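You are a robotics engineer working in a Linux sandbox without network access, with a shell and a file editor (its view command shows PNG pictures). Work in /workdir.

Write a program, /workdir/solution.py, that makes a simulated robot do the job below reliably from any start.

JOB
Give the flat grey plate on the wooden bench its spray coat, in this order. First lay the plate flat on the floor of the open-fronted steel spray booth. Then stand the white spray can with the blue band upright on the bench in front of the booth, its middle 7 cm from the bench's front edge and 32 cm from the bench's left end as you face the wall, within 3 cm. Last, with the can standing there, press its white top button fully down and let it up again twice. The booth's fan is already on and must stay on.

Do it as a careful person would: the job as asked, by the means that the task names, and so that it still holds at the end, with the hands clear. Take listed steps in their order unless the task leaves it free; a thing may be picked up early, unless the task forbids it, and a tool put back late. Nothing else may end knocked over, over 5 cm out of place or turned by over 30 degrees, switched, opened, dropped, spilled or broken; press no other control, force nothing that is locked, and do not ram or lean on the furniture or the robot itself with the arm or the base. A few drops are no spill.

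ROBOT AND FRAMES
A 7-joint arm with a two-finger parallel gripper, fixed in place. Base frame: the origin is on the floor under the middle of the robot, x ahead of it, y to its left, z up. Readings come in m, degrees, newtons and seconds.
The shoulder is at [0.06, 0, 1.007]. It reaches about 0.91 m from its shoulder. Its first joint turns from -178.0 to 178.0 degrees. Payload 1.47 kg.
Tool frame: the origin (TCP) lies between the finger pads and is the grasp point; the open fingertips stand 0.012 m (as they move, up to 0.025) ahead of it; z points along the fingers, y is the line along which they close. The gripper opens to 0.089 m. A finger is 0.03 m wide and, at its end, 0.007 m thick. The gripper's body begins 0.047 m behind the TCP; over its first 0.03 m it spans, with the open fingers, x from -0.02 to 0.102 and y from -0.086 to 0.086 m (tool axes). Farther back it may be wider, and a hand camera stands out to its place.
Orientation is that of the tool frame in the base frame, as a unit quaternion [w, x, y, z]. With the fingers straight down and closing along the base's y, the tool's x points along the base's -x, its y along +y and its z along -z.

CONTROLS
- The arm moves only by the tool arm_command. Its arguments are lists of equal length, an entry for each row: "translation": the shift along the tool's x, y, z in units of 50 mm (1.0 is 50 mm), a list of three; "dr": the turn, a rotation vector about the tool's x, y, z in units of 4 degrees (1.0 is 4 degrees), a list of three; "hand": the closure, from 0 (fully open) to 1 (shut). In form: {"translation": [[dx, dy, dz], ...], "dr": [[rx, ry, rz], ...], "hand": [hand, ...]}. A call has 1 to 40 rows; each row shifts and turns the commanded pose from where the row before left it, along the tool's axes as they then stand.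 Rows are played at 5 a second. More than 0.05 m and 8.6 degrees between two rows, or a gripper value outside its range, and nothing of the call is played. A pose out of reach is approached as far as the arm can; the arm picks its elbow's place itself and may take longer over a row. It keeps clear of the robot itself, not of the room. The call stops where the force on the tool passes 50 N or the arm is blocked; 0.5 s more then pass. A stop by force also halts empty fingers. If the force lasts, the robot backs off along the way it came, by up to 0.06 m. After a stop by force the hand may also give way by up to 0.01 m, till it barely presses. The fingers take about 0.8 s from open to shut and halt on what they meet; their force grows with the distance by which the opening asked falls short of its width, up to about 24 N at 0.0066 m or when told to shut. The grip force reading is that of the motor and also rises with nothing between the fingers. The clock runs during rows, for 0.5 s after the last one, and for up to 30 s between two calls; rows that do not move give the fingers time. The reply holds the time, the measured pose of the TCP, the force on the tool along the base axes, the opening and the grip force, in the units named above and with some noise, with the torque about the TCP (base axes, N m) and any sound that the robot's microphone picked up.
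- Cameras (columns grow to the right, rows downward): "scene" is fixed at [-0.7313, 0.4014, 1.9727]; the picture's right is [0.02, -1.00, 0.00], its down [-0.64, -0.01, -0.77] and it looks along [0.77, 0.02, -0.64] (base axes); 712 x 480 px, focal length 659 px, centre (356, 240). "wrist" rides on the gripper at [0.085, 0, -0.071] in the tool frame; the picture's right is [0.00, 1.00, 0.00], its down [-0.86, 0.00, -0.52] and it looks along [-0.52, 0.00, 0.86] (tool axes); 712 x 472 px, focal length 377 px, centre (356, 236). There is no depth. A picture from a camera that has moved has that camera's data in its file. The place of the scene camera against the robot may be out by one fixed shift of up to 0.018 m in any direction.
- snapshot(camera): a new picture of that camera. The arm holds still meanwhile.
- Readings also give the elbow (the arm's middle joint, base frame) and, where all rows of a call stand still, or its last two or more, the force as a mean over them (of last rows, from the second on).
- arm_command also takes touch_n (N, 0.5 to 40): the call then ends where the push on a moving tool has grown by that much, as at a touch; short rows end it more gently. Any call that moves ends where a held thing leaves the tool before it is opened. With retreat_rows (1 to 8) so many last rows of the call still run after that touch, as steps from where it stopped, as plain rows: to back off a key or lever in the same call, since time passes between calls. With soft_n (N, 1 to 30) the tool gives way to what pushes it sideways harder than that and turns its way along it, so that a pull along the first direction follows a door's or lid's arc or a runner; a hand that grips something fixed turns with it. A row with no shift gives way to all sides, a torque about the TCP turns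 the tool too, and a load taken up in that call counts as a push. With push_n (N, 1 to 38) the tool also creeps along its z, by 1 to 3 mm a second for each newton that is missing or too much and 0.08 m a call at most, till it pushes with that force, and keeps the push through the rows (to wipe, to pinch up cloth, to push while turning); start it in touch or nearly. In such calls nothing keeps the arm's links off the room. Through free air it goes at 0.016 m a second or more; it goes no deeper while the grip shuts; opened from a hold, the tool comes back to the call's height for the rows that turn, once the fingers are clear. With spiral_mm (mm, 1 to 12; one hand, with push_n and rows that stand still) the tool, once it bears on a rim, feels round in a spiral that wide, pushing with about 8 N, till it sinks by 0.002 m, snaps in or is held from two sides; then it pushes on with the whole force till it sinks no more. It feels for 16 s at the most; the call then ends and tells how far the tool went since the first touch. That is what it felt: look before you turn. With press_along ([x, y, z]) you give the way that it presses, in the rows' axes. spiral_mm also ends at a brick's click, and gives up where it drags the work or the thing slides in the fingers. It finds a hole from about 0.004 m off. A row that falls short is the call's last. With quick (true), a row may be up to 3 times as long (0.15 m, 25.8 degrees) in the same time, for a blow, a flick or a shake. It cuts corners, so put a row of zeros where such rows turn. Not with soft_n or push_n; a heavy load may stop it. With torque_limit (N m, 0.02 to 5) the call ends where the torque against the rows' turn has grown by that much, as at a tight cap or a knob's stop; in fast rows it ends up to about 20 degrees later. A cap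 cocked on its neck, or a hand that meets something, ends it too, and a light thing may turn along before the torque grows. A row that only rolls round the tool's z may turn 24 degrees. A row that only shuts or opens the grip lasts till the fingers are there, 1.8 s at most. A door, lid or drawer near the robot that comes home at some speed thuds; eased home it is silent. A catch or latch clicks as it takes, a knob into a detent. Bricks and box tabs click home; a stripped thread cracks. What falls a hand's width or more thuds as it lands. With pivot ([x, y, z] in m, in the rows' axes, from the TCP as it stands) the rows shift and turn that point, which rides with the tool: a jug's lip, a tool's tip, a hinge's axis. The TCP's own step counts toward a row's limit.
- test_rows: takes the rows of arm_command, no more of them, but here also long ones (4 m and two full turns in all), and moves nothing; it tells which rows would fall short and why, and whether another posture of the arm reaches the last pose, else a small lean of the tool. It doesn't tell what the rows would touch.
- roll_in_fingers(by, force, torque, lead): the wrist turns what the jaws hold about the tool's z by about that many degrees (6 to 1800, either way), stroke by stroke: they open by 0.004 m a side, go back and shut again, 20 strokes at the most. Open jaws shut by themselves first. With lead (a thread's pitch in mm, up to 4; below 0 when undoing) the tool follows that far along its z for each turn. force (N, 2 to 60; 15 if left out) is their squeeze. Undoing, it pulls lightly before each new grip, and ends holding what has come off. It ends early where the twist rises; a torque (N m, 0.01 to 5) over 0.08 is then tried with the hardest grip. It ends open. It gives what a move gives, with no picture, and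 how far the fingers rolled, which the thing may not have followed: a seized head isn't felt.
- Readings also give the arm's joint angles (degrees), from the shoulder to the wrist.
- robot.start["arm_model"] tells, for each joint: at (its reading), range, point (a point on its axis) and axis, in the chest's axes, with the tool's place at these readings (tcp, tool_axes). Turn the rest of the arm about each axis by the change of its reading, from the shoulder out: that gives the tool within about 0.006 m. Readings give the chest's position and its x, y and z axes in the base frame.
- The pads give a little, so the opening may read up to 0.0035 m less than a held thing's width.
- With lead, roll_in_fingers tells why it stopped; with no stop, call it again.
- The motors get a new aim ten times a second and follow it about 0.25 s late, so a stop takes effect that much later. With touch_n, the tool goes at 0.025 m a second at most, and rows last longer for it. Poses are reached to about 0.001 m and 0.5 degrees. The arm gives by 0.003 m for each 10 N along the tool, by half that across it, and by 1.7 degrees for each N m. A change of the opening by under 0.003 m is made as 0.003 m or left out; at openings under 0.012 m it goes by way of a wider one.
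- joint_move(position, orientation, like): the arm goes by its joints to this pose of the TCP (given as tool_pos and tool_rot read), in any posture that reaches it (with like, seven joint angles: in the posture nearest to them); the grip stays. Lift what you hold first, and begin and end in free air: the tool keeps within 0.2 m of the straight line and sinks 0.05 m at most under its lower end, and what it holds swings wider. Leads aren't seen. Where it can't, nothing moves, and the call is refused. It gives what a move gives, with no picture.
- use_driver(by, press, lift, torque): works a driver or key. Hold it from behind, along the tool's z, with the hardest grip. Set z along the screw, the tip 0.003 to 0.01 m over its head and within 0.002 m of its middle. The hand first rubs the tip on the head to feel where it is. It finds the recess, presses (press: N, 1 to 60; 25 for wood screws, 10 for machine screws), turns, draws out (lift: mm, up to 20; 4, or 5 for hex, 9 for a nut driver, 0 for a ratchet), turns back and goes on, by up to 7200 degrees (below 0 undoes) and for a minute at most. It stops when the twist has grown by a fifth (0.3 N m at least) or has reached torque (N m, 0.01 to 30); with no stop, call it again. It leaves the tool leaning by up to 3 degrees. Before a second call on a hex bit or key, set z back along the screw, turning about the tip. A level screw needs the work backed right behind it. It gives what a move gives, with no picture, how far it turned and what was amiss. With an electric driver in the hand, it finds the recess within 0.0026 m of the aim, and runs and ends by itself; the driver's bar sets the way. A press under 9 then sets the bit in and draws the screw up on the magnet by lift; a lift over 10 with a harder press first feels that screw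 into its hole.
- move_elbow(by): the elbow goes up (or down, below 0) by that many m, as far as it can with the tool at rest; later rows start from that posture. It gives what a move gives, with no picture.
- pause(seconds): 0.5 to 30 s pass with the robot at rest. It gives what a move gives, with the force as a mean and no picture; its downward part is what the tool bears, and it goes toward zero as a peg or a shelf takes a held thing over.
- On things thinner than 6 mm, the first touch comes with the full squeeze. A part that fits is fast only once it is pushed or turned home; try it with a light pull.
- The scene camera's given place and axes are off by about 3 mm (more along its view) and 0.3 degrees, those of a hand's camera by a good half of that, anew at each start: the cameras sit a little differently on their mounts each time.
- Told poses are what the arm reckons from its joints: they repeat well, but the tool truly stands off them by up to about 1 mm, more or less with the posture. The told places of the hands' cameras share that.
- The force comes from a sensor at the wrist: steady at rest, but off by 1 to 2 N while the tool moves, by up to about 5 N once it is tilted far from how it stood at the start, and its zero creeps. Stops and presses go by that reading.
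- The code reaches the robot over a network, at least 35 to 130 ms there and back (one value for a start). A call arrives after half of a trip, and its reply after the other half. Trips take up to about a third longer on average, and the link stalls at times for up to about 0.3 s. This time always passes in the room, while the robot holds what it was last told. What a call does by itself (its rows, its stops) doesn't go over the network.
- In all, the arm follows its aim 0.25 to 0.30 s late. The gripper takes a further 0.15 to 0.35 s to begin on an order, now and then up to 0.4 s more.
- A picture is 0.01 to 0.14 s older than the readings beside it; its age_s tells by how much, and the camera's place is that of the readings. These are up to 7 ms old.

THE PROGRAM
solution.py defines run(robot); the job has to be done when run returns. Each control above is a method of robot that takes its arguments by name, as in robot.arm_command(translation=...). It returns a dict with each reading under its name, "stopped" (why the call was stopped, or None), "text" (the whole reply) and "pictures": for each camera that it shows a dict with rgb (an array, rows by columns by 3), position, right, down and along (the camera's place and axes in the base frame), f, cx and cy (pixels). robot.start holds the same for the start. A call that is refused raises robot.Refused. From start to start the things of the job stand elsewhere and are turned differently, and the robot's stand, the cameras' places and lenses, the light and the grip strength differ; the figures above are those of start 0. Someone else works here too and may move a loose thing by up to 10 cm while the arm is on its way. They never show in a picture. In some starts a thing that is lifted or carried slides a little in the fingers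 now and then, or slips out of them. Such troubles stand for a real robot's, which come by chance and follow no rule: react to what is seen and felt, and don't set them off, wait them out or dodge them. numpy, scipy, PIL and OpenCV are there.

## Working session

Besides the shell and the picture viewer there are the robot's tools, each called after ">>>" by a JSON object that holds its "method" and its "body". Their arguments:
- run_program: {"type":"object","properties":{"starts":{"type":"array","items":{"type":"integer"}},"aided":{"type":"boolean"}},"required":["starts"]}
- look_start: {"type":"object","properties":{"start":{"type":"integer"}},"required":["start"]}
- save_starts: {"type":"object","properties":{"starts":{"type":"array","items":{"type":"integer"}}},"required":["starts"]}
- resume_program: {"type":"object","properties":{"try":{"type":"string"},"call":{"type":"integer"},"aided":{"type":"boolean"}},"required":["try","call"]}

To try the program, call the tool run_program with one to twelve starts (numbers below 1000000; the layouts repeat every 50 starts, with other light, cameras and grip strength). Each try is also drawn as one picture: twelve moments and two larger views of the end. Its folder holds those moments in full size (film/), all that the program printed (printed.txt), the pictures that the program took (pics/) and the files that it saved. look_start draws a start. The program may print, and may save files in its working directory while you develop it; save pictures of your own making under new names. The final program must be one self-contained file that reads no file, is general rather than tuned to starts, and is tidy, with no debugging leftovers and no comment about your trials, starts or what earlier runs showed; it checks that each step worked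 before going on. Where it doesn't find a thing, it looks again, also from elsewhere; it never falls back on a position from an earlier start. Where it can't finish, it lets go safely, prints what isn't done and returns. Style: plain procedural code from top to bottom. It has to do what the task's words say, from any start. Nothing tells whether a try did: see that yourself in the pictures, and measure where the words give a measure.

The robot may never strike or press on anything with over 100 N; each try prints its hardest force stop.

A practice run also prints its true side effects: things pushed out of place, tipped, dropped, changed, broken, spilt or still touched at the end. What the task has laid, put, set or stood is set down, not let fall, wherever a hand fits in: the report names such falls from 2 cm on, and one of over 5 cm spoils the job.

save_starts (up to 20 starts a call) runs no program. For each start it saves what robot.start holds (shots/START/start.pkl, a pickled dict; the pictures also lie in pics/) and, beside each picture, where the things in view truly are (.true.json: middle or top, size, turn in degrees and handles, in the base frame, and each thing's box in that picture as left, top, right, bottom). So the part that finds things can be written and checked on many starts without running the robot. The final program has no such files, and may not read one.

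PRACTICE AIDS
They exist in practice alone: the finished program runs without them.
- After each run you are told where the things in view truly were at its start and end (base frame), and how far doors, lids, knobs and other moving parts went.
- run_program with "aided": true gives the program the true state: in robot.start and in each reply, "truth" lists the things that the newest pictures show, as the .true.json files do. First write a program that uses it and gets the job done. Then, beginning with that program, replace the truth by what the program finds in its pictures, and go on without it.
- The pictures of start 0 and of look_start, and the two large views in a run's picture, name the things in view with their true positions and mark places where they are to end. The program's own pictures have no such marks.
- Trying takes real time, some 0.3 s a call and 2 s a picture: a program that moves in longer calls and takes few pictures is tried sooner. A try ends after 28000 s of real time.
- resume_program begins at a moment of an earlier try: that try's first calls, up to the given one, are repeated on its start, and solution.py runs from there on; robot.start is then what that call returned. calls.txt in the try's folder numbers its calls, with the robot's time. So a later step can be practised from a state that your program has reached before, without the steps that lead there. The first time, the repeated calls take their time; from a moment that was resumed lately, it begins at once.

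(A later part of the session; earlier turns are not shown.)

```bash
cd /workdir/dev; ls -la; cat p1_head.py; cat p2_arm.py
```

```text
total 140
drwxr-xr-x 2 agent agent  4096 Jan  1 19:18 .
drwxr-xr-x 7 agent agent  4096 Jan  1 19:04 ..
-rw-r--r-- 1 agent agent  5903 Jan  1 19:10 aid1.py
-rw-r--r-- 1 agent agent   832 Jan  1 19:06 canov.py
-rw-r--r-- 1 agent agent  1692 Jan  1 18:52 common.py
-rw-r--r-- 1 agent agent   446 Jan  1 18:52 crop.py
-rw-r--r-- 1 agent agent  1034 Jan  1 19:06 emu.py
-rw-r--r-- 1 agent agent   729 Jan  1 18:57 kin0.py
-rw-r--r-- 1 agent agent   422 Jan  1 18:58 kin1.py
-rw-r--r-- 1 agent agent   667 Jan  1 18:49 lay.py
-rw-r--r-- 1 agent agent   250 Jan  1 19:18 lib.py
-rw-r--r-- 1 agent agent   988 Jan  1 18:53 ov.py
-rw-r--r-- 1 agent agent  5058 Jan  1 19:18 p1_head.py
-rw-r--r-- 1 agent agent  9814 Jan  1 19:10 p2_arm.py
-rw-r--r-- 1 agent agent 16039 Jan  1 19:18 p3_see.py
-rw-r--r-- 1 agent agent   510 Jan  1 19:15 sheet.py
-rw-r--r-- 1 agent agent  1473 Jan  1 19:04 sph.py
-rw-r--r-- 1 agent agent  1717 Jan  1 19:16 stats.py
-rw-r--r-- 1 agent agent   865 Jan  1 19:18 t_bench.py
-rw-r--r-- 1 agent agent 30911 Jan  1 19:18 whole.py
-rw-r--r-- 1 agent agent  1917 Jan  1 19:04 xbase.py
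"""Give the grey plate its spray coat: plate into the booth, can onto its spot, two presses.

All places are in the bench frame: the origin is the front left corner of the bench top,
u runs along the front edge, v toward the wall, z up. A tool pose is
[u, v, z, yaw, lean]: the fingers close along a level line, the camera side of the
hand faces yaw (degrees from u), and the fingers lean that way by lean degrees.
"""
from types import SimpleNamespace

import cv2
import numpy as np
from scipy.optimize import least_squares
from scipy.spatial.transform import Rotation

# The furniture, as boxes (low corner, high corner).
BENCH_HEIGHT = 0.90
BENCH = ((0.0, 0.0, -0.04), (1.30, 0.61, 0.0))
BOOTH = ((0.07, 0.18, 0.0), (0.57, 0.58, 0.394))
CABINET = ((0.80, 0.24, 0.0), (1.22, 0.56, 0.37))
BOOTH_ROOF = ((0.07, 0.18, 0.39), (0.57, 0.58, 0.394))
WALL = ((-1.0, 0.62, 0.0), (1.6, 0.7, 1.0))
BOOTH_FLOOR = 0.004
FURNITURE_EDGES = [
    ((0, 0, -0.002), (1.30, 0, -0.002)), ((0, 0, 0), (0, 0.3, 0)), ((1.30, 0, 0), (1.30, 0.3, 0)),
    ((0.07, 0.18, 0.002), (0.57, 0.18, 0.002)), ((0.07, 0.18, 0), (0.07, 0.18, 0.3)),
    ((0.57, 0.18, 0), (0.57, 0.18, 0.3)), ((0.57, 0.18, 0), (0.57, 0.5, 0)),
    ((0.80, 0.24, 0), (1.22, 0.24, 0)), ((0.80, 0.24, 0), (0.80, 0.5, 0)),
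]
# Warmth, yellowness and brightness of each kind of surface: three means, then three spreads.
SURFACE_LOOKS = np.array([
    (0.55, 1.00, 0.45, 0.18, 0.05, 0.20),   # anything else
    (0.63, 1.03, 0.74, 0.06, 0.03, 0.14),   # wood
    (0.22, 1.04, 0.33, 0.12, 0.04, 0.18),   # inside of the booth
    (0.45, 1.04, 0.43, 0.20, 0.05, 0.15),   # outside of the booth
    (0.28, 1.02, 0.72, 0.15, 0.03, 0.22),   # cabinet
    (0.72, 1.13, 0.70, 0.06, 0.04, 0.18),   # wall
])
FIXTURES = [
    ((-0.02, 0.0, -0.9), (1.32, 0.61, 0.0)),      # bench
    ((0.07, 0.18, 0.0), (0.075, 0.6, 0.4)),       # booth, left wall
    ((0.565, 0.18, 0.0), (0.57, 0.6, 0.4)),       # booth, right wall
    ((0.07, 0.18, 0.388), (0.57, 0.6, 2.0)),      # booth, roof and all above it
    ((0.18, 0.165, 0.39), (0.45, 0.3, 0.5)),      # fan panel
    ((0.36, 0.135, 0.41), (0.44, 0.2, 0.47)),     # fan switch
    ((0.797, 0.218, 0.0), (1.22, 0.6, 2.0)),      # cabinet with its door and button
    ((1.13, 0.14, 0.14), (1.21, 0.3, 0.32)),      # cabinet handle
    ((-1.0, 0.54, -0.9), (2.0, 1.0, 2.0)),        # wall
    ((-1.0, -2.0, -0.9), (-0.06, 1.0, 2.0)),      # neighbours on the left
    ((1.36, -2.0, -0.9), (2.0, 1.0, 2.0)),        # neighbours on the right
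]

# The things of the job and where they go.
PLATE_LENGTH, PLATE_WIDTH, PLATE_HEIGHT = 0.130, 0.085, 0.008
CAN_RADIUS, BAND_LOW, BAND_HIGH, CAN_SHOULDER = 0.033, 0.124, 0.150, 0.154
NECK_RADIUS, NECK_HEIGHT = 0.014, 0.184
BUTTON_RADIUS, BUTTON_TOP, BUTTON_TRAVEL = 0.008, 0.204, 0.004
PLATE_SPOT = np.array([0.32, 0.36])
CAN_SPOT = np.array([0.32, 0.07])

# The arm: each link's offset and twist, how readings become angles, and the joints' ranges.
LINK_OFFSETS = np.array([(0, 0, 0), (0, 0, 0), (0, -0.293, 0), (0.0525, 0, 0),
                         (0.0775, -0.3425, 0), (0, 0, 0), (0.076, 0.097, 0)])
LINK_TWISTS = Rotation.from_euler("x", [[0], [-90], [90], [90], [90], [90], [-90]], degrees=True).as_matrix()
JOINT_SIGNS = np.array([1, 1, 1, -1, 1, 1, 1])
JOINT_ZEROS = np.array([0, 0, 0, 180, 0, 0, 0])
JOINT_LOW = np.array([-168, -95, -168, 30, -168, 15, -168])
JOINT_HIGH = np.array([168, 95, 168, 166, 168, 165, 168])
FLANGE_TO_TCP = 0.15
SHOULDER_AHEAD = 0.06
MAST = np.array([-0.10, 0.15])
OPEN_GAP, TIP_OPEN, TIP_SHUT = 0.0888, 0.012, 0.025
OPEN, SHUT = 0.0, 1.0

# Balls that cover the arm from the elbow on: link (7 is the tool), middle, radius.
ARM_BALLS = [
    (2, (0.0525, 0, 0), 0.06), (3, (0, 0, 0.06), 0.062), (3, (0.06, -0.06, 0.045), 0.058),
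    (3, (0.0775, -0.13, 0), 0.055), (4, (0, 0, -0.16), 0.052), (4, (0, -0.03, -0.11), 0.048),
    (4, (0, -0.05, -0.055), 0.042), (4, (0, -0.05, 0), 0.048), (5, (0, 0, 0), 0.052),
    (5, (0.04, 0, 0), 0.054), (5, (0.076, 0, 0), 0.05), (5, (0.076, 0.05, 0), 0.046),
    (7, (0, 0, -0.16), 0.05), (7, (0, 0, -0.12), 0.042), (7, (0, 0.025, -0.08), 0.032),
    (7, (0, -0.025, -0.08), 0.032), (7, (0, 0.064, -0.055), 0.022), (7, (0, -0.064, -0.055), 0.022),
    (7, (0.087, 0, -0.078), 0.026), (7, (0.06, 0, -0.11), 0.018), (7, (-0.042, 0, -0.10), 0.024),
]
FINGER_BALLS = [(7, (0, 0.047, -0.003), 0.017), (7, (0, -0.047, -0.003), 0.017)]

# The hand camera in the tool frame, the open fingers' inner edges, and the pixels that a finger hides.
CAMERA_PLACE = np.array([0.085, 0, -0.071])
CAMERA_AXES = np.array([(0, 1, 0), (-0.856, 0, -0.517), (-0.517, 0, 0.856)])
FINGER_EDGES = [((0.011, 0.0444, 0.012), (-0.011, 0.0444, 0.012)), ((-0.015, 0.0444, 0.006), (-0.015, 0.0444, -0.012)),
                ((0.015, 0.0455, 0.011), (0.015, 0.0495, 0.011))]
FINGER_OUTLINE = np.array([(152, 54), (192, 54), (285, 185), (356, 210), (356, 240), (150, 240), (128, 135)])

cell = SimpleNamespace(camera_shift=np.zeros(3))


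class Trouble(Exception):
    """A step did not work out."""


# ---------------------------------------------------------------- geometry and planning

def wrap(angle, period=360):
    return (angle + period / 2) % period - period / 2


def heading(yaw):
    return np.array([np.cos(np.radians(yaw)), np.sin(np.radians(yaw)), 0.0])


def tool_axes(pose):
    pose = np.asarray(pose, float)
    angles = np.stack([pose[..., 3], -pose[..., 4], np.full(pose.shape[:-1], 180.0)], -1)
    return Rotation.from_euler("ZYX", angles, degrees=True).as_matrix()


def shifted(pose, along=0.0, up=0.0):
    """The pose moved along its fingers and upward."""
    return np.r_[pose[:3] + along * tool_axes(pose)[:, 2] + (0, 0, up), pose[3:]]


def set_bench(corner, yaw):
    """Place the bench frame in the robot's base frame."""
    cell.origin = np.array([corner[0], corner[1], BENCH_HEIGHT])
    cell.axes = Rotation.from_euler("z", yaw, degrees=True).as_matrix()
    cell.shoulder = to_bench(np.array(cell.reading["chest position"]) + (SHOULDER_AHEAD, 0, 0))


def to_bench(point):
    return (np.asarray(point, float) - cell.origin) @ cell.axes


def bearing(point):
    """The direction from the shoulder to a point."""
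    return np.degrees(np.arctan2(point[1] - cell.shoulder[1], point[0] - cell.shoulder[0]))


def tool_frame():
    w, x, y, z = cell.reading["tool_rot"]
    return to_bench(cell.reading["tool_pos"]), cell.axes.T @ Rotation.from_quat([x, y, z, w]).as_matrix()


def tool_pose():
    """The measured pose, its yaw counted the way the last joint is wound."""
    place, axes = tool_frame()
    yaw = np.degrees(np.arctan2(axes[0, 1], -axes[1, 1]))
    lean = np.degrees(np.arctan2(axes[2, 0], -axes[2, 2]))
    wound = bearing(place) - cell.reading["joint angles"][6]
    return np.r_[place, wound + wrap(yaw - wound), lean]


def link_frames(joints):
    """Origins and axes of the seven links and the tool, for many postures at once."""
    angles = np.radians(JOINT_ZEROS + JOINT_SIGNS * joints)
    spin = np.zeros(joints.shape + (3, 3))
    spin[..., 0, 0] = spin[..., 1, 1] = np.cos(angles)
    spin[..., 1, 0] = np.sin(angles)
    spin[..., 0, 1] = -spin[..., 1, 0]
    spin[..., 2, 2] = 1
    origin, axes = np.tile(cell.shoulder, (len(joints), 1)), cell.axes.T
    origins, frames = [], []
    for k in range(7):
        origin = origin + axes @ LINK_OFFSETS[k]
        axes = axes @ LINK_TWISTS[k] @ spin[:, k]
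        origins.append(origin)
        frames.append(axes)
    return np.stack(origins + [origin + FLANGE_TO_TCP * axes[:, :, 2]], 1), np.stack(frames + [axes], 1)


def follow(joints, poses, rounds, mobility=np.ones(7)):
    """The postures that reach the poses with the least joint motion, and by how much they miss."""
    wanted = tool_axes(poses)
    for _ in range(rounds):
        origins, frames = link_frames(joints)
        turn = Rotation.from_matrix(wanted @ frames[:, 7].transpose(0, 2, 1)).as_rotvec()
        error = np.hstack([poses[:, :3] - origins[:, 7], turn])
        axes = frames[:, :7, :, 2] * (JOINT_SIGNS * mobility)[:, None]
        rates = np.concatenate([np.cross(axes, origins[:, 7:] - origins[:, :7]), axes], 2)
        gram = rates.transpose(0, 2, 1) @ rates + 1e-4 * np.eye(6)
        step = np.degrees(rates @ np.linalg.solve(gram, error[..., None]))[..., 0] * mobility
        joints = joints + step / np.maximum(1, np.abs(step).max(1, keepdims=True) / 25)
    return joints, np.linalg.norm(error[:, :3], axis=1) + 0.2 * np.linalg.norm(turn, axis=1)


def clearance(joints, things, load=()):
    """The least distance from the arm and its load to the room, for many postures.

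    Things are rounded boxes (low corner, high corner, radius); the load is a list of balls.
    """
    origins, frames = link_frames(joints)
    links, middles, radii = (np.array(column) for column in zip(*ARM_BALLS, *FINGER_BALLS, *load))
    points = origins[:, links] + np.einsum("nbij,bj->nbi", frames[:, links], middles)
    mast = to_bench(np.r_[MAST, 0])
    robot = [(cell.shoulder - (0, 0, 1), cell.shoulder, 0.06), (mast, mast + (0, 0, 2), 0.01)]
    solids = [(*box, 0.0) for box in FIXTURES] + robot + list(things)
    low, high, rounding = (np.array(column) for column in zip(*solids))
    outside = np.maximum(np.maximum(low - points[:, :, None], points[:, :, None] - high), 0)
    gaps = np.sqrt(np.einsum("nbsi,nbsi->nbs", outside, outside)) - rounding - radii[:, None]
    gaps[:, len(ARM_BALLS):, 0] = 1.0  # fingers and load may come down to the bench
    return gaps.min((1, 2))


def joint_room(joints):
    return np.minimum(joints - JOINT_LOW, JOINT_HIGH - joints).min(1)


def comfort(poses, things, load=()):
    """Rate poses, reached with the elbow up, by clearance and joint room; below 0 is unusable."""
    poses = np.array(poses, float)
    wrists = poses[:, :3] - 0.25 * tool_axes(poses)[:, :, 2]
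    out = bearing(wrists.T)
    out = bearing(poses.T) + wrap(out - bearing(poses.T))
    joints = np.tile([0.0, -10, 0, 110, 0, 80, 0], (len(poses), 1))
    joints[:, 0] = wrap(out + np.degrees(np.arctan2(cell.axes[1, 0], cell.axes[0, 0])))
    joints[:, 6] = out - poses[:, 3]
    joints, miss = follow(joints, poses, 16, np.array([1, 1, 0.2, 1, 1, 1, 1]))
    rating = np.minimum(clearance(joints, things, load) - 0.006, 0.0015 * (joint_room(joints) - 2))
    return np.where(miss < 0.002, np.minimum(rating, 0.04), -1.0)


def leg_length(step):
    return np.linalg.norm(step[..., :3], axis=-1) + 0.002 * np.abs(step[..., 3:]).sum(-1)


def route_costs(routes, things, load):
    """Play routes of key poses through from the present posture; infinite where one fails."""
    joints = np.tile(cell.reading["joint angles"], (len(routes), 1)).astype(float)
    least_gap = min(0.005, clearance(joints[:1], things, load)[0] - 0.002)
    least_room = min(0.0, joint_room(joints[:1])[0] - 2)
    costs = np.zeros(len(routes))
    for leg in range(routes.shape[1] - 1):
        alive = np.flatnonzero(np.isfinite(costs))
        if not len(alive):
            break
        first, change = routes[alive, leg], routes[alive, leg + 1] - routes[alive, leg]
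        count = int(leg_length(change).max() / 0.025) + 1
        for k in range(1, count + 1):
            joints[alive], miss = follow(joints[alive], first + change * k / count, 3)
            gap, room = clearance(joints[alive], things, load), joint_room(joints[alive])
            worry = 4000 * np.maximum(0.05 - gap, 0) ** 2 + 0.01 * np.maximum(20 - room, 0) ** 2
            costs[alive] += leg_length(change) / count * (1 + worry)
            costs[alive[(gap < least_gap) | (room < least_room) | (miss > 0.003)]] = np.inf
    return costs


def plan_route(goal, things, load=()):
    """Key poses to the goal by way of two sampled points; a load stays level and over the bench."""
    here, count = tool_pose(), 120
    rng = np.random.default_rng(0)
    for _ in range(5):
        share = rng.choice([0, 0, 0.25, 0.5], (count, 2, 1))
        turned = rng.choice([0, 0, 0.25, 0.5, 1], (count, 2, 1))
        turned[:, 1] = np.minimum(turned[:, 1], 1 - turned[:, 0])
        ends = np.array([here, goal])
        vias = ends + (ends[::-1] - ends) * np.where(np.arange(5) < 3, share, turned)
        detour = rng.uniform((-0.15, -0.32, -0.03), (0.15, 0.08, 0.28), (count, 2, 3))
        detour *= rng.uniform(0, 1.2, (count, 2, 3)).clip(0, 1) * (rng.random((count, 2, 3)) < 0.7)
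        detour[:8] = 0
        if len(load):
            detour[..., 2] = 0
        vias[..., :3] += detour
        vias[..., 2] = np.maximum(vias[..., 2], min(here[2], goal[2]))
        if len(load):
            vias[..., 1] = np.maximum(vias[..., 1], 0.06)
        routes = np.concatenate([np.tile(here, (count, 1, 1)), vias, np.tile(goal, (count, 1, 1))], 1)
        costs = route_costs(routes, things, load)
        if np.isfinite(costs.min()):
            return routes[costs.argmin(), 1:]
    return None


# ---------------------------------------------------------------- moving

def play(keys, step, turn, **options):
    """Move through key poses in rows of at most step metres and turn degrees; return why it stopped."""
    last, (place, axes) = tool_pose(), tool_frame()
    shifts, turns = [], []
    for key in keys:
        change = key - last
        count = int(max(np.linalg.norm(change[:3]) / step, np.linalg.norm(change[3:]) / turn)) + 1
        for k in range(1, count + 1):
            pose = last + change * k / count
            shifts.append(((pose[:3] - place) @ axes / 0.05).tolist())
            turns.append((Rotation.from_matrix(axes.T @ tool_axes(pose)).as_rotvec(degrees=True) / 4).tolist())
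            place, axes = pose[:3], tool_axes(pose)
        last = key
    shifts.append([0.0] * 3)
    turns.append([0.0] * 3)
    for k in range(0, len(shifts), 40):
        cell.reading = cell.robot.arm_command(translation=shifts[k:k + 40], dr=turns[k:k + 40],
                                              hand=[cell.hand] * len(shifts[k:k + 40]), **options)
        if cell.reading["stopped"] or "out of reach" in cell.reading["text"]:
            return cell.reading["stopped"] or "out of reach"
    return None


def set_hand(closure):
    cell.hand = closure
    cell.reading = cell.robot.arm_command(translation=[[0, 0, 0]] * 5, dr=[[0, 0, 0]] * 5, hand=[closure] * 5)


def force_up():
    """The mean upward force on the resting tool."""
    cell.reading = cell.robot.pause(seconds=0.5)
    return cell.reading["wrist_force"][2]


def travel(goal, things):
    """Take the empty hand to a pose on a free route."""
    for attempt in range(3):
        route = plan_route(goal, things)
        if route is not None:
            play(route, 0.03, 6)
            if leg_length(tool_pose() - goal) < 0.01:
                return
        cell.reading = cell.robot.move_elbow(by=0.15)
    raise Trouble("the hand found no free way")
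```

```bash
cd /workdir/dev; cat p3_see.py
```

```text
# ---------------------------------------------------------------- pictures

def make_view(picture, on_hand):
    """A smoothed picture with its camera, and a mask of what the fingers leave free."""
    image = cv2.GaussianBlur(np.asarray(picture["rgb"], np.float32), (0, 0), 0.9)
    free = np.pad(np.ones(np.array(image.shape[:2]) - 6, np.float32), 3)
    if on_hand:
        for side in (-1, 1):
            cv2.fillPoly(free, [np.int32(FINGER_OUTLINE * (side, 1) + (picture["cx"], picture["cy"]))], 0)
    return SimpleNamespace(image=image, free=free, on_hand=on_hand, f=picture["f"],
                           centre=np.array([picture["cx"], picture["cy"]]) - 0.5,
                           place=np.array(picture["position"]),
                           axes=np.array([picture["right"], picture["down"], picture["along"]]))


def look(camera="wrist"):
    return make_view(cell.robot.snapshot(camera=camera)["pictures"][camera], camera == "wrist")


def eye(view):
    return to_bench(view.place + view.on_hand * cell.camera_shift @ view.axes)


def project(view, points):
    local = (points - eye(view)) @ (view.axes @ cell.axes).T
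    return view.centre + view.f * local[..., :2] / np.maximum(local[..., 2:], 1e-4)


def sample(image, pixels):
    """The image at a table of pixels; zero outside it."""
    return cv2.remap(image, np.float32(pixels.clip(-99, 9999)), None, cv2.INTER_LINEAR)


def warmth(colours):
    """0 for grey, about 0.6 for wood, below 0 for blue."""
    return 1 - (colours[..., 2] + 4) / (colours[..., 0] + 4)


def box_entry(start, ray, box):
    """How far along the rays they enter a box (infinite where they miss), and through which axis."""
    ray = np.where(np.abs(ray) < 1e-6, 1e-6, ray)
    ends = [[(corner[k] - start[..., k]) / ray[..., k] for corner in box] for k in range(3)]
    near = [np.minimum(*pair) for pair in ends]
    enter = np.maximum(np.maximum(near[0], near[1]), near[2])
    leave = np.minimum(np.minimum(np.maximum(*ends[0]), np.maximum(*ends[1])), np.maximum(*ends[2]))
    return np.where((enter < leave) & (enter > 0), enter, np.inf), near[1] == enter


def in_sight(view, points):
    """Which of a table of points show in the view, past the fingers, the booth's walls and the cabinet."""
    seen = sample(view.free, project(view, points)) > 0.99
    for box in (*FIXTURES[1:3], BOOTH_ROOF, CABINET):
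        seen &= box_entry(eye(view), points - eye(view), box)[0] > 0.97
    return seen


def fit_outline(outline, guess, views, reaches, slack):
    """Pull an outline onto the edges in the views.

    outline(values, view) gives points, their tangents and which of them show. reaches are the
    search widths in pixels, and slack is how far each value may stray at small cost.
    Returns the values, the share of the shown points that lie on an edge, and how many show.
    """
    guess, values = np.array(guess, float), np.array(guess, float)

    def misfit(trial):
        parts = [((project(view, outline(trial, view)[0][used]) - edges) * normals).sum(1)
                 for view, used, edges, normals in matches]
        return np.concatenate(parts + [(trial - guess) / slack])

    for reach in reaches:
        matches, shown_count = [], 0
        for view in views:
            points, tangents, shown = outline(values, view)
            pixels = project(view, points)
            normals = (project(view, points + 1e-3 * tangents) - pixels)[:, ::-1] * (1, -1)
            normals /= np.linalg.norm(normals, axis=1, keepdims=True) + 1e-9
            steps = np.arange(-reach - 2, reach + 3)
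            lines = pixels[:, None] + steps[:, None] * normals[:, None]
            strips = sum(sample(view.image, lines + k * normals[:, None, ::-1] * (1, -1)) for k in (-2, 0, 2))
            strips = np.log(strips / 3 + 20)
            slope = np.linalg.norm(strips[:, 2:] - strips[:, :-2], axis=2)
            peak = 1 + (slope[:, 1:-1] * (1 - 0.4 * (steps[2:-2] / reach) ** 2)).argmax(1)
            left, top, right = (slope[np.arange(len(peak)), peak + k] for k in (-1, 0, 1))
            offset = steps[peak + 1] + (0.5 * (right - left) / np.maximum(2 * top - left - right, 1e-6)).clip(-1, 1)
            used = shown & (top > 0.05) & (top >= left) & (top >= right)
            matches.append((view, used, (pixels + offset[:, None] * normals)[used], normals[used]))
            shown_count += shown.sum()
        values = least_squares(misfit, values, x_scale=slack, loss="cauchy", f_scale=max(1, reach / 6)).x
    on_edge = np.sum(np.abs(misfit(values)[:-len(values)]) < 2)
    return values, on_edge / max(shown_count, 1), shown_count


def line_points(lines, spacing):
    """Points along straight lines, and their tangents."""
    points, tangents = [], []
    for first, last in np.array(lines, float):
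        length = np.linalg.norm(last - first)
        count = int(round(length / spacing))
        points.append(first + np.outer((np.arange(count) + 0.5) / count, last - first))
        tangents.append(np.tile((last - first) / length, (count, 1)))
    return np.vstack(points), np.vstack(tangents)


def peaks(scores, places, count, apart):
    """The indices of the best scores that lie apart from each other."""
    scores, found = scores.copy(), []
    for _ in range(count):
        found.append(scores.argmax())
        scores[np.linalg.norm(places - places[found[-1]], axis=1) < apart] = -np.inf
    return found


# ---------------------------------------------------------------- finding the bench

def surface_odds(view, spacing):
    """Rays through a grid of pixels, and the log odds that each shows each kind of surface."""
    rows, columns = np.nonzero(view.free[spacing // 2::spacing, spacing // 2::spacing])
    pixels = np.stack([columns, rows], 1) * spacing + spacing // 2
    colours = cv2.blur(view.image, (5, 5))[pixels[:, 1], pixels[:, 0]]
    warm = warmth(colours)
    looks = np.stack([warm, (colours[:, 1] + 4) / (colours[:, 0] + 4) + 0.45 * warm, colours[:, 0] / 255], 1)
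    means, spreads = SURFACE_LOOKS[:, None, :3], SURFACE_LOOKS[:, None, 3:]
    density = np.exp(-0.5 * (((looks - means) / spreads) ** 2).sum(2)) / spreads.prod(2)
    rays = np.c_[(pixels - view.centre) / view.f, np.ones(len(pixels))] @ view.axes
    return rays, np.log(density + 15)


def bench_scores(samples, yaw, shoulders):
    """How well the colours agree with the bench at one yaw, for many places of the shoulder beside it."""
    axes = Rotation.from_euler("z", yaw, degrees=True).as_matrix()
    foot = np.array(cell.reading["chest position"]) * (1, 1, 0) + (SHOULDER_AHEAD, 0, BENCH_HEIGHT)
    scores = np.zeros(len(shoulders))
    for view, (rays, odds) in samples:
        start, rays = np.float32(shoulders + (view.place - foot) @ axes)[:, None], np.float32(rays @ axes)
        nearest = np.full((len(shoulders), len(rays)), np.inf, np.float32)
        gain = np.broadcast_to(odds[0], nearest.shape)
        for box, front, rest in ((BENCH, 1, 1), (BOOTH, 2, 3), (CABINET, 4, 4), (WALL, 5, 5)):
            distance, by_front = box_entry(start, rays, box)
            gain = np.where(distance < nearest, np.where(by_front, odds[front], odds[rest]), gain)
            nearest = np.minimum(nearest, distance)
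        scores += gain.mean(1)
    return [(score, yaw, place, foot - axes @ place) for score, place in zip(scores, shoulders)]


def guess_bench(views):
    """Search all places and turns of the bench for the one that explains the views' colours best."""
    samples = [(view, surface_odds(view, 28)) for view in views]
    places = np.mgrid[0:1.3:0.05, -0.65:-0.1:0.05, 0:1].reshape(3, -1).T
    tops = [max(bench_scores(samples, yaw, places), key=lambda top: top[0]) for yaw in range(0, 360, 6)]
    samples = [(view, surface_odds(view, 12)) for view in views]
    around = np.mgrid[-2:3, -2:3, 0:1].reshape(3, -1).T
    tops = sorted(tops, key=lambda top: -top[0])[:3]
    for step, turn in ((0.025, 3), (0.012, 1.5), (0.006, 0.7)):
        tops = [max((top for k in range(-2, 3) for top in bench_scores(samples, yaw + k * turn, place + step * around)),
                    key=lambda top: top[0]) for _, yaw, place, _ in tops]
    _, yaw, _, corner = max(tops, key=lambda top: top[0])
    set_bench(corner, yaw)


def fit_bench(views):
    """Refine the bench frame on the edges of the bench, the booth and the cabinet; say if they fit."""
    points, tangents = line_points(FURNITURE_EDGES, 0.012)
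    shown = {id(view): in_sight(view, points[None])[0] for view in views}

    def outline(values, view):
        turn = Rotation.from_euler("z", values[2], degrees=True).as_matrix()
        return points @ turn.T + (values[0], values[1], 0), tangents, shown[id(view)]

    (du, dv, turn), share, count = fit_outline(outline, (0, 0, 0), views, (16, 10, 6, 4), np.array([0.03, 0.03, 3]))
    set_bench(cell.origin + cell.axes @ (du, dv, 0), turn + np.degrees(np.arctan2(cell.axes[1, 0], cell.axes[0, 0])))
    return share > 0.5 and count > 50


def calibrate_camera(views):
    """Find how the hand camera sits on its mount from where the open fingers show."""
    points, tangents = line_points([np.array(line) * (1, side, 1) for line in FINGER_EDGES for side in (-1, 1)], 0.002)

    def outline(values, view):
        to_room = view.axes @ cell.axes
        local = (points - CAMERA_PLACE) @ CAMERA_AXES.T - values
        return eye(view) + local @ to_room, tangents @ CAMERA_AXES.T @ to_room, np.ones(len(points), bool)

    shift, share, _ = fit_outline(outline, (0, 0, 0), views, (18, 8, 4), np.full(3, 0.003))
    if share > 0.5:
        cell.camera_shift = shift
    return share > 0.5


# ---------------------------------------------------------------- finding the things

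def can_outline(foot, view):
    """The rims of the button, the neck, the shoulder and the band, and the can's two flanks."""
    toward = eye(view) - foot
    angles = np.arctan2(toward[1], toward[0]) + np.radians(np.arange(0, 360, 10))
    rings = [(BUTTON_TOP - 0.0005, BUTTON_RADIUS), (NECK_HEIGHT, NECK_RADIUS),
             (CAN_SHOULDER - 0.001, CAN_RADIUS), (BAND_LOW, CAN_RADIUS)]
    flank = np.arccos(min(1.0, CAN_RADIUS / np.hypot(*toward[:2])))
    spots = [(height, radius, angle) for height, radius in rings for angle in angles]
    spots += [(height, CAN_RADIUS, angles[0] + side * flank) for height in np.arange(0.02, 0.15, 0.01) for side in (-1, 1)]
    height, radius, angle = np.array(spots).T
    points = np.stack([radius * np.cos(angle), radius * np.sin(angle), height], 1)
    tangents = np.stack([-np.sin(angle), np.cos(angle), 0 * angle], 1)
    on_flank = np.arange(len(spots)) >= len(rings) * len(angles)
    tangents[on_flank] = (0, 0, 1)
    shown = sample(view.free, project(view, foot + points)[None])[0] > 0.99
    shown &= (height > CAN_SHOULDER - 0.002) | (np.hypot(*toward[:2]) > 2 * CAN_RADIUS)
    for level, width in rings[:3] + [(0.194, BUTTON_RADIUS), (0.169, 0.0235)]:
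        crossing = points + (toward - points) * ((level - height) / (toward[2] - height))[:, None]
        shown &= (level <= height) | (np.hypot(*crossing[:, :2].T) > width - 0.0003)
    return foot + points, tangents, shown


def find_can(view):
    """The middle of the upright can's foot, or None. It shows by its blue band or its white top."""
    feet = np.mgrid[0.02:1.28:0.005, -0.03:0.42:0.005, 0.004:1].reshape(3, -1).T
    feet = feet[in_sight(view, (feet + (0, 0, NECK_HEIGHT))[:, None])[:, 0]]
    if not len(feet):
        return None
    facing = np.arctan2(*(eye(view) - feet)[:, 1::-1].T)[:, None]

    def ring(height, radius, angles):
        angles = facing + np.radians(angles)
        rim = np.stack([radius * np.cos(angles), radius * np.sin(angles), np.full(angles.shape, height)], 2)
        return sample(view.image, project(view, feet[:, None] + rim))

    def blue(height):
        colours = ring(height, CAN_RADIUS, np.arange(-60, 61, 15))
        return (colours[..., 2] > 1.15 * colours[..., :2].max(2) + 4).mean(1)

    around = np.arange(0, 360, 30)
    band = blue(BAND_LOW + 0.005) + blue(BAND_HIGH - 0.005) - blue(BAND_LOW - 0.012) - blue(BAND_HIGH + 0.012)
    top = ring(BUTTON_TOP, 0.004, around)[..., 2].min(1) - np.percentile(ring(0.17, 0.023, around)[..., 2], 85, axis=1)
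    starts = [k for k in peaks(band, feet, 2, 0.03) if band[k] > 0.5]
    starts += [k for k in peaks(top, feet, 3, 0.02) if top[k] > 30 and view.on_hand]
    fits = []
    for foot in feet[starts]:
        reach = int(np.clip(0.005 * view.f / np.linalg.norm(eye(view) - foot - (0, 0, NECK_HEIGHT)), 4, 24))
        slack = np.array([0.01, 0.01, 0.003 if view.on_hand else 0.0002])
        fits.append(fit_outline(can_outline, foot, [view], (reach, reach // 2 + 2, 4), slack))
    fits = [fit for fit in fits if fit[1] > 0.5 and fit[2] > 50 and -0.008 < fit[0][2] < 0.025]
    return max(fits, key=lambda fit: fit[1] * fit[2])[0] if fits else None


def plate_outline(plate, view):
    """The four sides of the plate [u, v, z, yaw]: the foot of a side that shows, else its top."""
    axes = np.array([heading(plate[3]), heading(plate[3] + 90), (0, 0, 1)])
    corners = np.array([(1, 1, 0), (-1, 1, 0), (-1, -1, 0), (1, -1, 0)]) * (PLATE_LENGTH / 2, PLATE_WIDTH / 2, 0)
    points, tangents = line_points(list(zip(corners, np.roll(corners, -1, 0))), 0.005)
    points, tangents = plate[:3] + points @ axes, tangents @ axes
    side_shows = np.cross(eye(view) - points, tangents)[:, 2] > 0
    points[:, 2] += np.where(side_shows, 0.001, PLATE_HEIGHT - 0.002)
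    return points, tangents, sample(view.free, project(view, points)[None])[0] > 0.99


def fit_plate(view, guess):
    reach = int(np.clip(0.005 * view.f / np.linalg.norm(eye(view) - guess[:3]), 4, 24))
    slack = np.array([0.01, 0.01, 0.001 if view.on_hand else 0.0002, 5])
    return fit_outline(plate_outline, guess, [view], (reach, reach // 2 + 2, 4), slack)


def find_plate(view):
    """The flat plate as [u, v, z, yaw], or None: a grey rectangle of its size with four sharp sides."""
    step, middle = 0.0025, np.array([0.65, 0.25, PLATE_HEIGHT - 0.002])
    points = middle + step * np.stack(np.meshgrid(np.arange(-270, 270), np.arange(-130, 130), [0]), -1)[:, :, 0]
    colours, seen = sample(view.image, project(view, points)), np.float32(in_sight(view, points))
    grey = np.float32((np.abs(warmth(colours) - 0.15) < 0.3) & (colours[..., 2] > 35))
    top_view = np.dstack([np.log(colours + 20), seen, grey])
    length, width = round(PLATE_LENGTH / step), round(PLATE_WIDTH / step)
    if not seen.any():
        return None
    found = []
    for yaw in range(0, 180, 5):
        turn = np.array([heading(yaw)[:2], heading(yaw + 90)[:2]])
        cells = np.argwhere(seen)[::7, ::-1] @ turn.T
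        first, size = cells.min(0) - length // 2, np.int32(np.ptp(cells, axis=0)) + length
        turned = cv2.warpAffine(top_view, np.c_[turn, -first], tuple(size.tolist()))
        sides = []
        for axis, span, half in ((0, length, width // 2), (1, width, length // 2)):
            before, after = np.roll(turned, 1, axis), np.roll(turned, -1, axis)
            jump = (after - before)[..., :3] * (before[..., 3:4] * after[..., 3:4] > 0.99)
            jump = np.linalg.norm(cv2.blur(jump, (span // 2, 1) if axis == 0 else (1, span // 2)), axis=2)
            jump = np.sqrt(np.minimum(jump, 0.5))
            sides += [np.roll(jump, (a * half, b * span // 4), (axis, 1 - axis)) for a in (-1, 1) for b in (-1, 1)]
        score = np.mean(sides, 0) * cv2.blur(turned[..., 4] * turned[..., 3], (length - 4, width - 4))
        row, column = np.unravel_index(score.argmax(), score.shape)
        place = points[0, 0, :2] + step * (first + (column, row)) @ turn
        found.append((score.max(), *place, 0.0, yaw))
    found = np.array(found)
    fits = [fit_plate(view, found[k, 1:]) for k in peaks(found[:, 0], found[:, 1:] * (1, 1, 0, 0.002), 3, 0.02)]
    fits = [fit for fit in fits if fit[1] > 0.6 and fit[2] > 50 and -0.008 < fit[0][2] < 0.015]
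    return max(fits, key=lambda fit: fit[1] * fit[2])[0] if fits else None
```

```bash
cd /workdir/dev; cat aid1.py lib.py common.py t_bench.py sheet.py crop.py; ls ../runs ../runs/*
```

```text
import pickle
np.set_printoptions(precision=4,suppress=True,linewidth=160)
LOG=[]
def say(tag):
    r=cell.reading
    print(tag,r['clock'],tool_pose(),r['joint angles'],'F',r['wrist_force'],'M',r['moment'],'gap',r['finger_gap'],r['finger_force'],r['stopped'])
def snap(tag,c='wrist'):
    r=cell.robot.snapshot(camera=c); LOG.append((tag,c,r,dict(cell.reading,pictures=None)))
    for t in r.get('truth',[]): cell.th[t['name']]=t
def tcan():
    t=cell.th['blue spray paint can']; return to_bench(t['centre'])-(0,0,0.092)
def tplate():
    t=cell.th['primed frame badge']; return np.r_[to_bench(t['centre'])-(0,0,0.004),t['yaw']-cell.byaw]
def can_solid(c): return (c,c+(0,0,0.175),CAN_RADIUS)
def can_grip(c,yaw): return shifted(np.r_[c+(0,0,0.132),yaw,35],-0.009)
def ball_load(pose,pts,r): return [(7,(np.array(p)-pose[:3])@tool_axes(pose),r) for p in pts]
def best(poses,things,load=(),pref=0):
    r=comfort(poses,things,load); k=np.argmax(np.where(r>0,r+pref,r-1)); print('best',poses[k],r[k]); return poses[k]
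def move_can(target):
    c=tcan()
    yaws=bearing(c)+np.arange(-105,106,15)
    G=np.array([can_grip(c,y) for y in yaws]); P=np.array([shifted(g,-0.12) for g in G])
    r=np.minimum(comfort(G,[]),comfort(P,[can_solid(c)])); print(r)
    k=np.argmax(r-0.00005*np.abs(yaws-bearing(c))); yaw=yaws[k]
    travel(P[k],[can_solid(c)]); say('pre'); snap('can_pre')
    c2=tcan()
    if np.linalg.norm(c2-c)>0.01: print('moved',c2-c); return move_can(target)
    g=can_grip(c2,yaw)
    play([shifted(g,-0.04)],0.02,4); say('near'); snap('can_near')
    play([g],0.01,4,touch_n=5); say('at'); snap('can_at'); f0=force_up()
    set_hand(SHUT); say('shut'); snap('can_shut')
    h=g.copy(); h[2]+=0.016-c2[2]
    play([h],0.005,4); print('weight',force_up()-f0); say('lift'); snap('can_lift'); snap('can_lift','scene')
    load=ball_load(g,[c2+(0,0,z) for z in (0.03,0.09,0.15)],CAN_RADIUS)
    yaws=bearing(target)+np.arange(-105,106,15)
    D=np.array([can_grip(np.r_[target,0.016],y) for y in yaws])
    r=np.minimum(comfort(D,[],load),comfort([shifted(d,-0.12) for d in D],[]))
    d=D[np.argmax(r-0.00005*np.abs(yaws-bearing(target))-0.00003*np.abs(yaws-yaw))]
    route=plan_route(d,[],load); print(route)
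    print(play(route,0.015,4)); say('carried'); snap('can_carried'); print(tcan(),cell.th['blue spray paint can'])
    print(play([shifted(d,up=-0.022)],0.003,4,touch_n=3)); say('down'); print(force_up()-f0)
    set_hand(OPEN); snap('can_open')
    play([shifted(tool_pose(),-0.12)],0.015,4); say('back'); snap('can_back'); print(tcan())
def plate_grip(p,yaw,lean): return np.r_[p[:2],p[2]+TIP_OPEN*np.cos(np.radians(lean))+0.015*abs(np.sin(np.radians(lean))),yaw,lean]
def lay_plate():
    p=tplate(); things=[can_solid(tcan())]
    yaws=[bearing(p)+wrap(p[3]+k-bearing(p)) for k in (0,180)]
    G=np.array([plate_grip(p,y,l) for y in yaws for l in (10,-10)])
    r=np.minimum(comfort(G,things),comfort([shifted(g,up=0.1) for g in G],things)); print(G,r)
    g=G[np.argmax(r-0.01*(G[:,4]<0)-0.00002*np.abs(G[:,3]-bearing(p)))]
    travel(shifted(g,up=0.10),things); say('hover'); snap('plate_hover')
    p2=tplate()
    if np.linalg.norm(p2[:2]-p[:2])>0.01: print('moved',p2-p); return lay_plate()
    play([shifted(g,up=0.018)],0.015,4); say('low');play([shifted(g,up=0.018)],0.015,4); say('low'); snap('plate_low')
    print(play([shifted(g,up=-0.004)],0.002,4,touch_n=3)); say('touch'); print(g); snap('plate_touch')
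    play([shifted(tool_pose(),up=0.002)],0.002,4); f0=force_up()
    set_hand(SHUT); print(force_up()-f0); say('shut'); snap('plate_shut')
    play([shifted(g,up=0.016)],0.004,4); print('weight',force_up()-f0); say('lift'); snap('plate_lift'); snap('plate_lift','scene'); print(cell.th['primed frame badge'])
    load=ball_load(g,[p[:3]+a*0.055*heading(p[3])+b*0.033*heading(p[3]+90) for a in (-1,1) for b in (-1,1)],0.015)
    yaws=bearing(PLATE_SPOT)+np.arange(-165,166,15)
    D=np.array([np.r_[PLATE_SPOT+(0,-0.01),g[2]+0.016,y,g[4]] for y in yaws])
    d=best(D,things,load,-0.00005*np.abs(yaws-90))
    route=plan_route(d,things,load); print(route)
    print(play(route,0.015,4)); say('carried'); snap('plate_carried'); print(cell.th['primed frame badge'])
    print(play([shifted(d,up=-0.02)],0.002,4,touch_n=3)); say('down'); print(force_up()-f0)
    set_hand(OPEN); say('open'); snap('plate_open')
    play([shifted(tool_pose(),up=0.02)],0.004,4); say('up'); snap('plate_up')
    play([tool_pose()+(0,-0.05,0.03,0,0)],0.02,4); say('up'); snap('plate_up2'); print(tplate())
def press():
    c=tcan(); things=[can_solid(c)]
    yaws=bearing(c)+np.arange(-120,121,15)
    D=np.array([np.r_[c+(0,0,BUTTON_TOP+TIP_SHUT+0.05),y,0] for y in yaws])
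    d=best(D,things,(),-0.00005*np.abs(yaws-bearing(c)))
    travel(d,things); say('over'); snap('press_over'); set_hand(SHUT); snap('press_shut')
    play([shifted(d,up=-0.045)],0.01,4); say('5mm'); snap('press_low')
    for k in range(24):
        cell.reading=cell.robot.arm_command(translation=[[0,0,0.02],[0,0,0],[0,0,0]],dr=[[0,0,0]]*3,hand=[1]*3); f=force_up(); snap('press'); print(k,tool_pose()[2]-TIP_SHUT-BUTTON_TOP,f,cell.th['spray can button']['now'],cell.reading['finger_gap'])
        if f>36: break
    play([d],0.005,4); say('up')
def run(robot):
    cell.robot,cell.reading,cell.hand=robot,robot.start,OPEN
    cell.th={t['name']:t for t in robot.start['truth']}
    b=cell.th['spray booth floor']; cell.byaw=b['yaw']
    set_bench(np.array(b['top'])-0.32*heading(b['yaw'])-0.36*heading(b['yaw']+90),b['yaw'])
    try:
        say('start')
        travel(np.array([0.25,0.02,0.33,100,25]),[can_solid(tcan())]); say('survey'); snap('survey')
        cell.reading=robot.move_elbow(by=0.15); say('elbow'); print(cell.reading['text'])
        move_can(np.array([0.12,0.09]))
        lay_plate()
        move_can(CAN_SPOT)
        press()
    finally:
        pickle.dump(LOG,open('log.pkl','wb'))
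import os
_d=os.path.dirname(os.path.abspath(__file__))
_src=''.join(open(_d+'/'+f).read() for f in ('p1_head.py','p2_arm.py','p3_see.py','p4_job.py') if os.path.exists(_d+'/'+f))
open(_d+'/whole.py','w').write(_src)
from whole import *
import whole
import json,pickle,os
import numpy as np
np.set_printoptions(precision=4,suppress=True,linewidth=160)
def truth(i):
    th={}
    for c in ['scene','wrist']:
        for t in json.load(open(f'/workdir/shots/{i}/pics/000_{c}.true.json'))['things']:
            th.setdefault(t['name'],t)
    return th
def start(i): return pickle.load(open(f'/workdir/shots/{i}/start.pkl','rb'))
def frame(th):
    """origin (front-left corner), yaw of u axis"""
    if 'spray booth floor' in th:
        b=th['spray booth floor']; a=np.radians(b['yaw']); off=(0.32,0.36)
    else:
        b=th['paint bench top']; a=np.radians(b['yaw']-90); off=(0.65,0.305)
    u=np.array([np.cos(a),np.sin(a)]); v=np.array([-u[1],u[0]])
    o=np.array(b['top'][:2])-off[0]*u-off[1]*v
    return o,a,u,v
def ids(): return sorted(int(x) for x in os.listdir('/workdir/shots'))
def cam_bench(i,c):
    s=start(i); o,a,u,v=frame(truth(i)); p=dict(s['pictures'][c])
    R=np.array([[u[0],u[1],0],[v[0],v[1],0],[0,0,1]])
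    p['position']=R@(p['position']-np.array([o[0],o[1],0.9]))
    for k in('right','down','along'): p[k]=R@p[k]
    return p
def proj(p,X):
    d=np.asarray(X,float)-p['position']; z=d@p['along']
    return np.stack([p['cx']+p['f']*(d@p['right'])/z,p['cy']+p['f']*(d@p['down'])/z],-1)
def ray(p,x,y):
    d=p['along']+(x-p['cx'])/p['f']*p['right']+(y-p['cy'])/p['f']*p['down']; return d/np.linalg.norm(d)
def tri(obs):
    A=np.zeros((3,3));b=np.zeros(3)
    for i,c,x,y in obs:
        p=cam_bench(i,c); d=ray(p,x,y); M=np.eye(3)-np.outer(d,d); A+=M; b+=M@p['position']
    return np.linalg.solve(A,b)
def onz(i,c,x,y,z=0):
    p=cam_bench(i,c); d=ray(p,x,y); return p['position']+d*(z-p['position'][2])/d[2]
from common import *
from lib import *
import time,sys
for i in ([int(a) for a in sys.argv[1:]] or ids()):
    s=start(i); cell.reading=s; th=truth(i); o,a,u,v=frame(th); cell.camera_shift=np.zeros(3)
    V=[make_view(s['pictures']['scene'],False),make_view(s['pictures']['wrist'],True)]
    def err():
        g=np.r_[o+0.5*u+0.1*v,0.9]; return np.r_[(to_bench(g)[:2]-(0.5,0.1))*1000,wrap(np.degrees(np.arctan2(cell.axes[1,0],cell.axes[0,0])-a))].round(1)
    t=time.time(); guess_bench(V); t=time.time()-t; e0=err()
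    okc=calibrate_camera(V[1:])
    ok=fit_bench(V[1:]); e1=err()
    c=to_bench(th['blue spray paint can']['centre'])-(0,0,0.092)
    t2=time.time(); f=[find_can(w) for w in V]; t2=time.time()-t2
    print(i,'%.1fs'%t,e0,ok,e1,okc,(cell.camera_shift*1000).round(1),'%.1fs'%t2,[None if x is None else ((x-c)*1000).round(0) for x in f],flush=True)
import pickle,sys,cv2,numpy as np
L=pickle.load(open(sys.argv[1]+'/log.pkl','rb'))
if len(sys.argv)==2: print([(k,l[0],l[1]) for k,l in enumerate(L)]); sys.exit()
ims=[]
for k in sys.argv[2:]:
    t,c,r,_=L[int(k)]; im=np.zeros((480,712,3),np.uint8); a=r['pictures'][c]['rgb']; im[:a.shape[0]]=a
    cv2.putText(im,f'{k} {t}',(5,20),0,0.6,(0,255,0),2); ims.append(im)
while len(ims)%2: ims.append(ims[0]*0)
cv2.imwrite('../pics/c.png',np.vstack([np.hstack(ims[k:k+2]) for k in range(0,len(ims),2)])[...,::-1])
import sys
from PIL import Image
# crop.py out scale file x0 y0 x1 y1 [file ...]
out=sys.argv[1]; sc=float(sys.argv[2]); a=sys.argv[3:]
ims=[]
for k in range(0,len(a),5):
    im=Image.open(a[k]).crop(tuple(int(x) for x in a[k+1:k+5]))
    ims.append(im.resize((int(im.width*sc),int(im.height*sc)),Image.LANCZOS))
W=Image.new('RGB',(sum(i.width for i in ims),max(i.height for i in ims)))
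x=0
for i in ims: W.paste(i,(x,0)); x+=i.width
W.save(out)
../runs:
003_start15
004_start15

../runs/003_start15:
calls.txt
film
film.png
log.pkl
pics
printed.txt
solution.py

../runs/004_start15:
calls.txt
film
film.png
log.pkl
pics
printed.txt
solution.py
```

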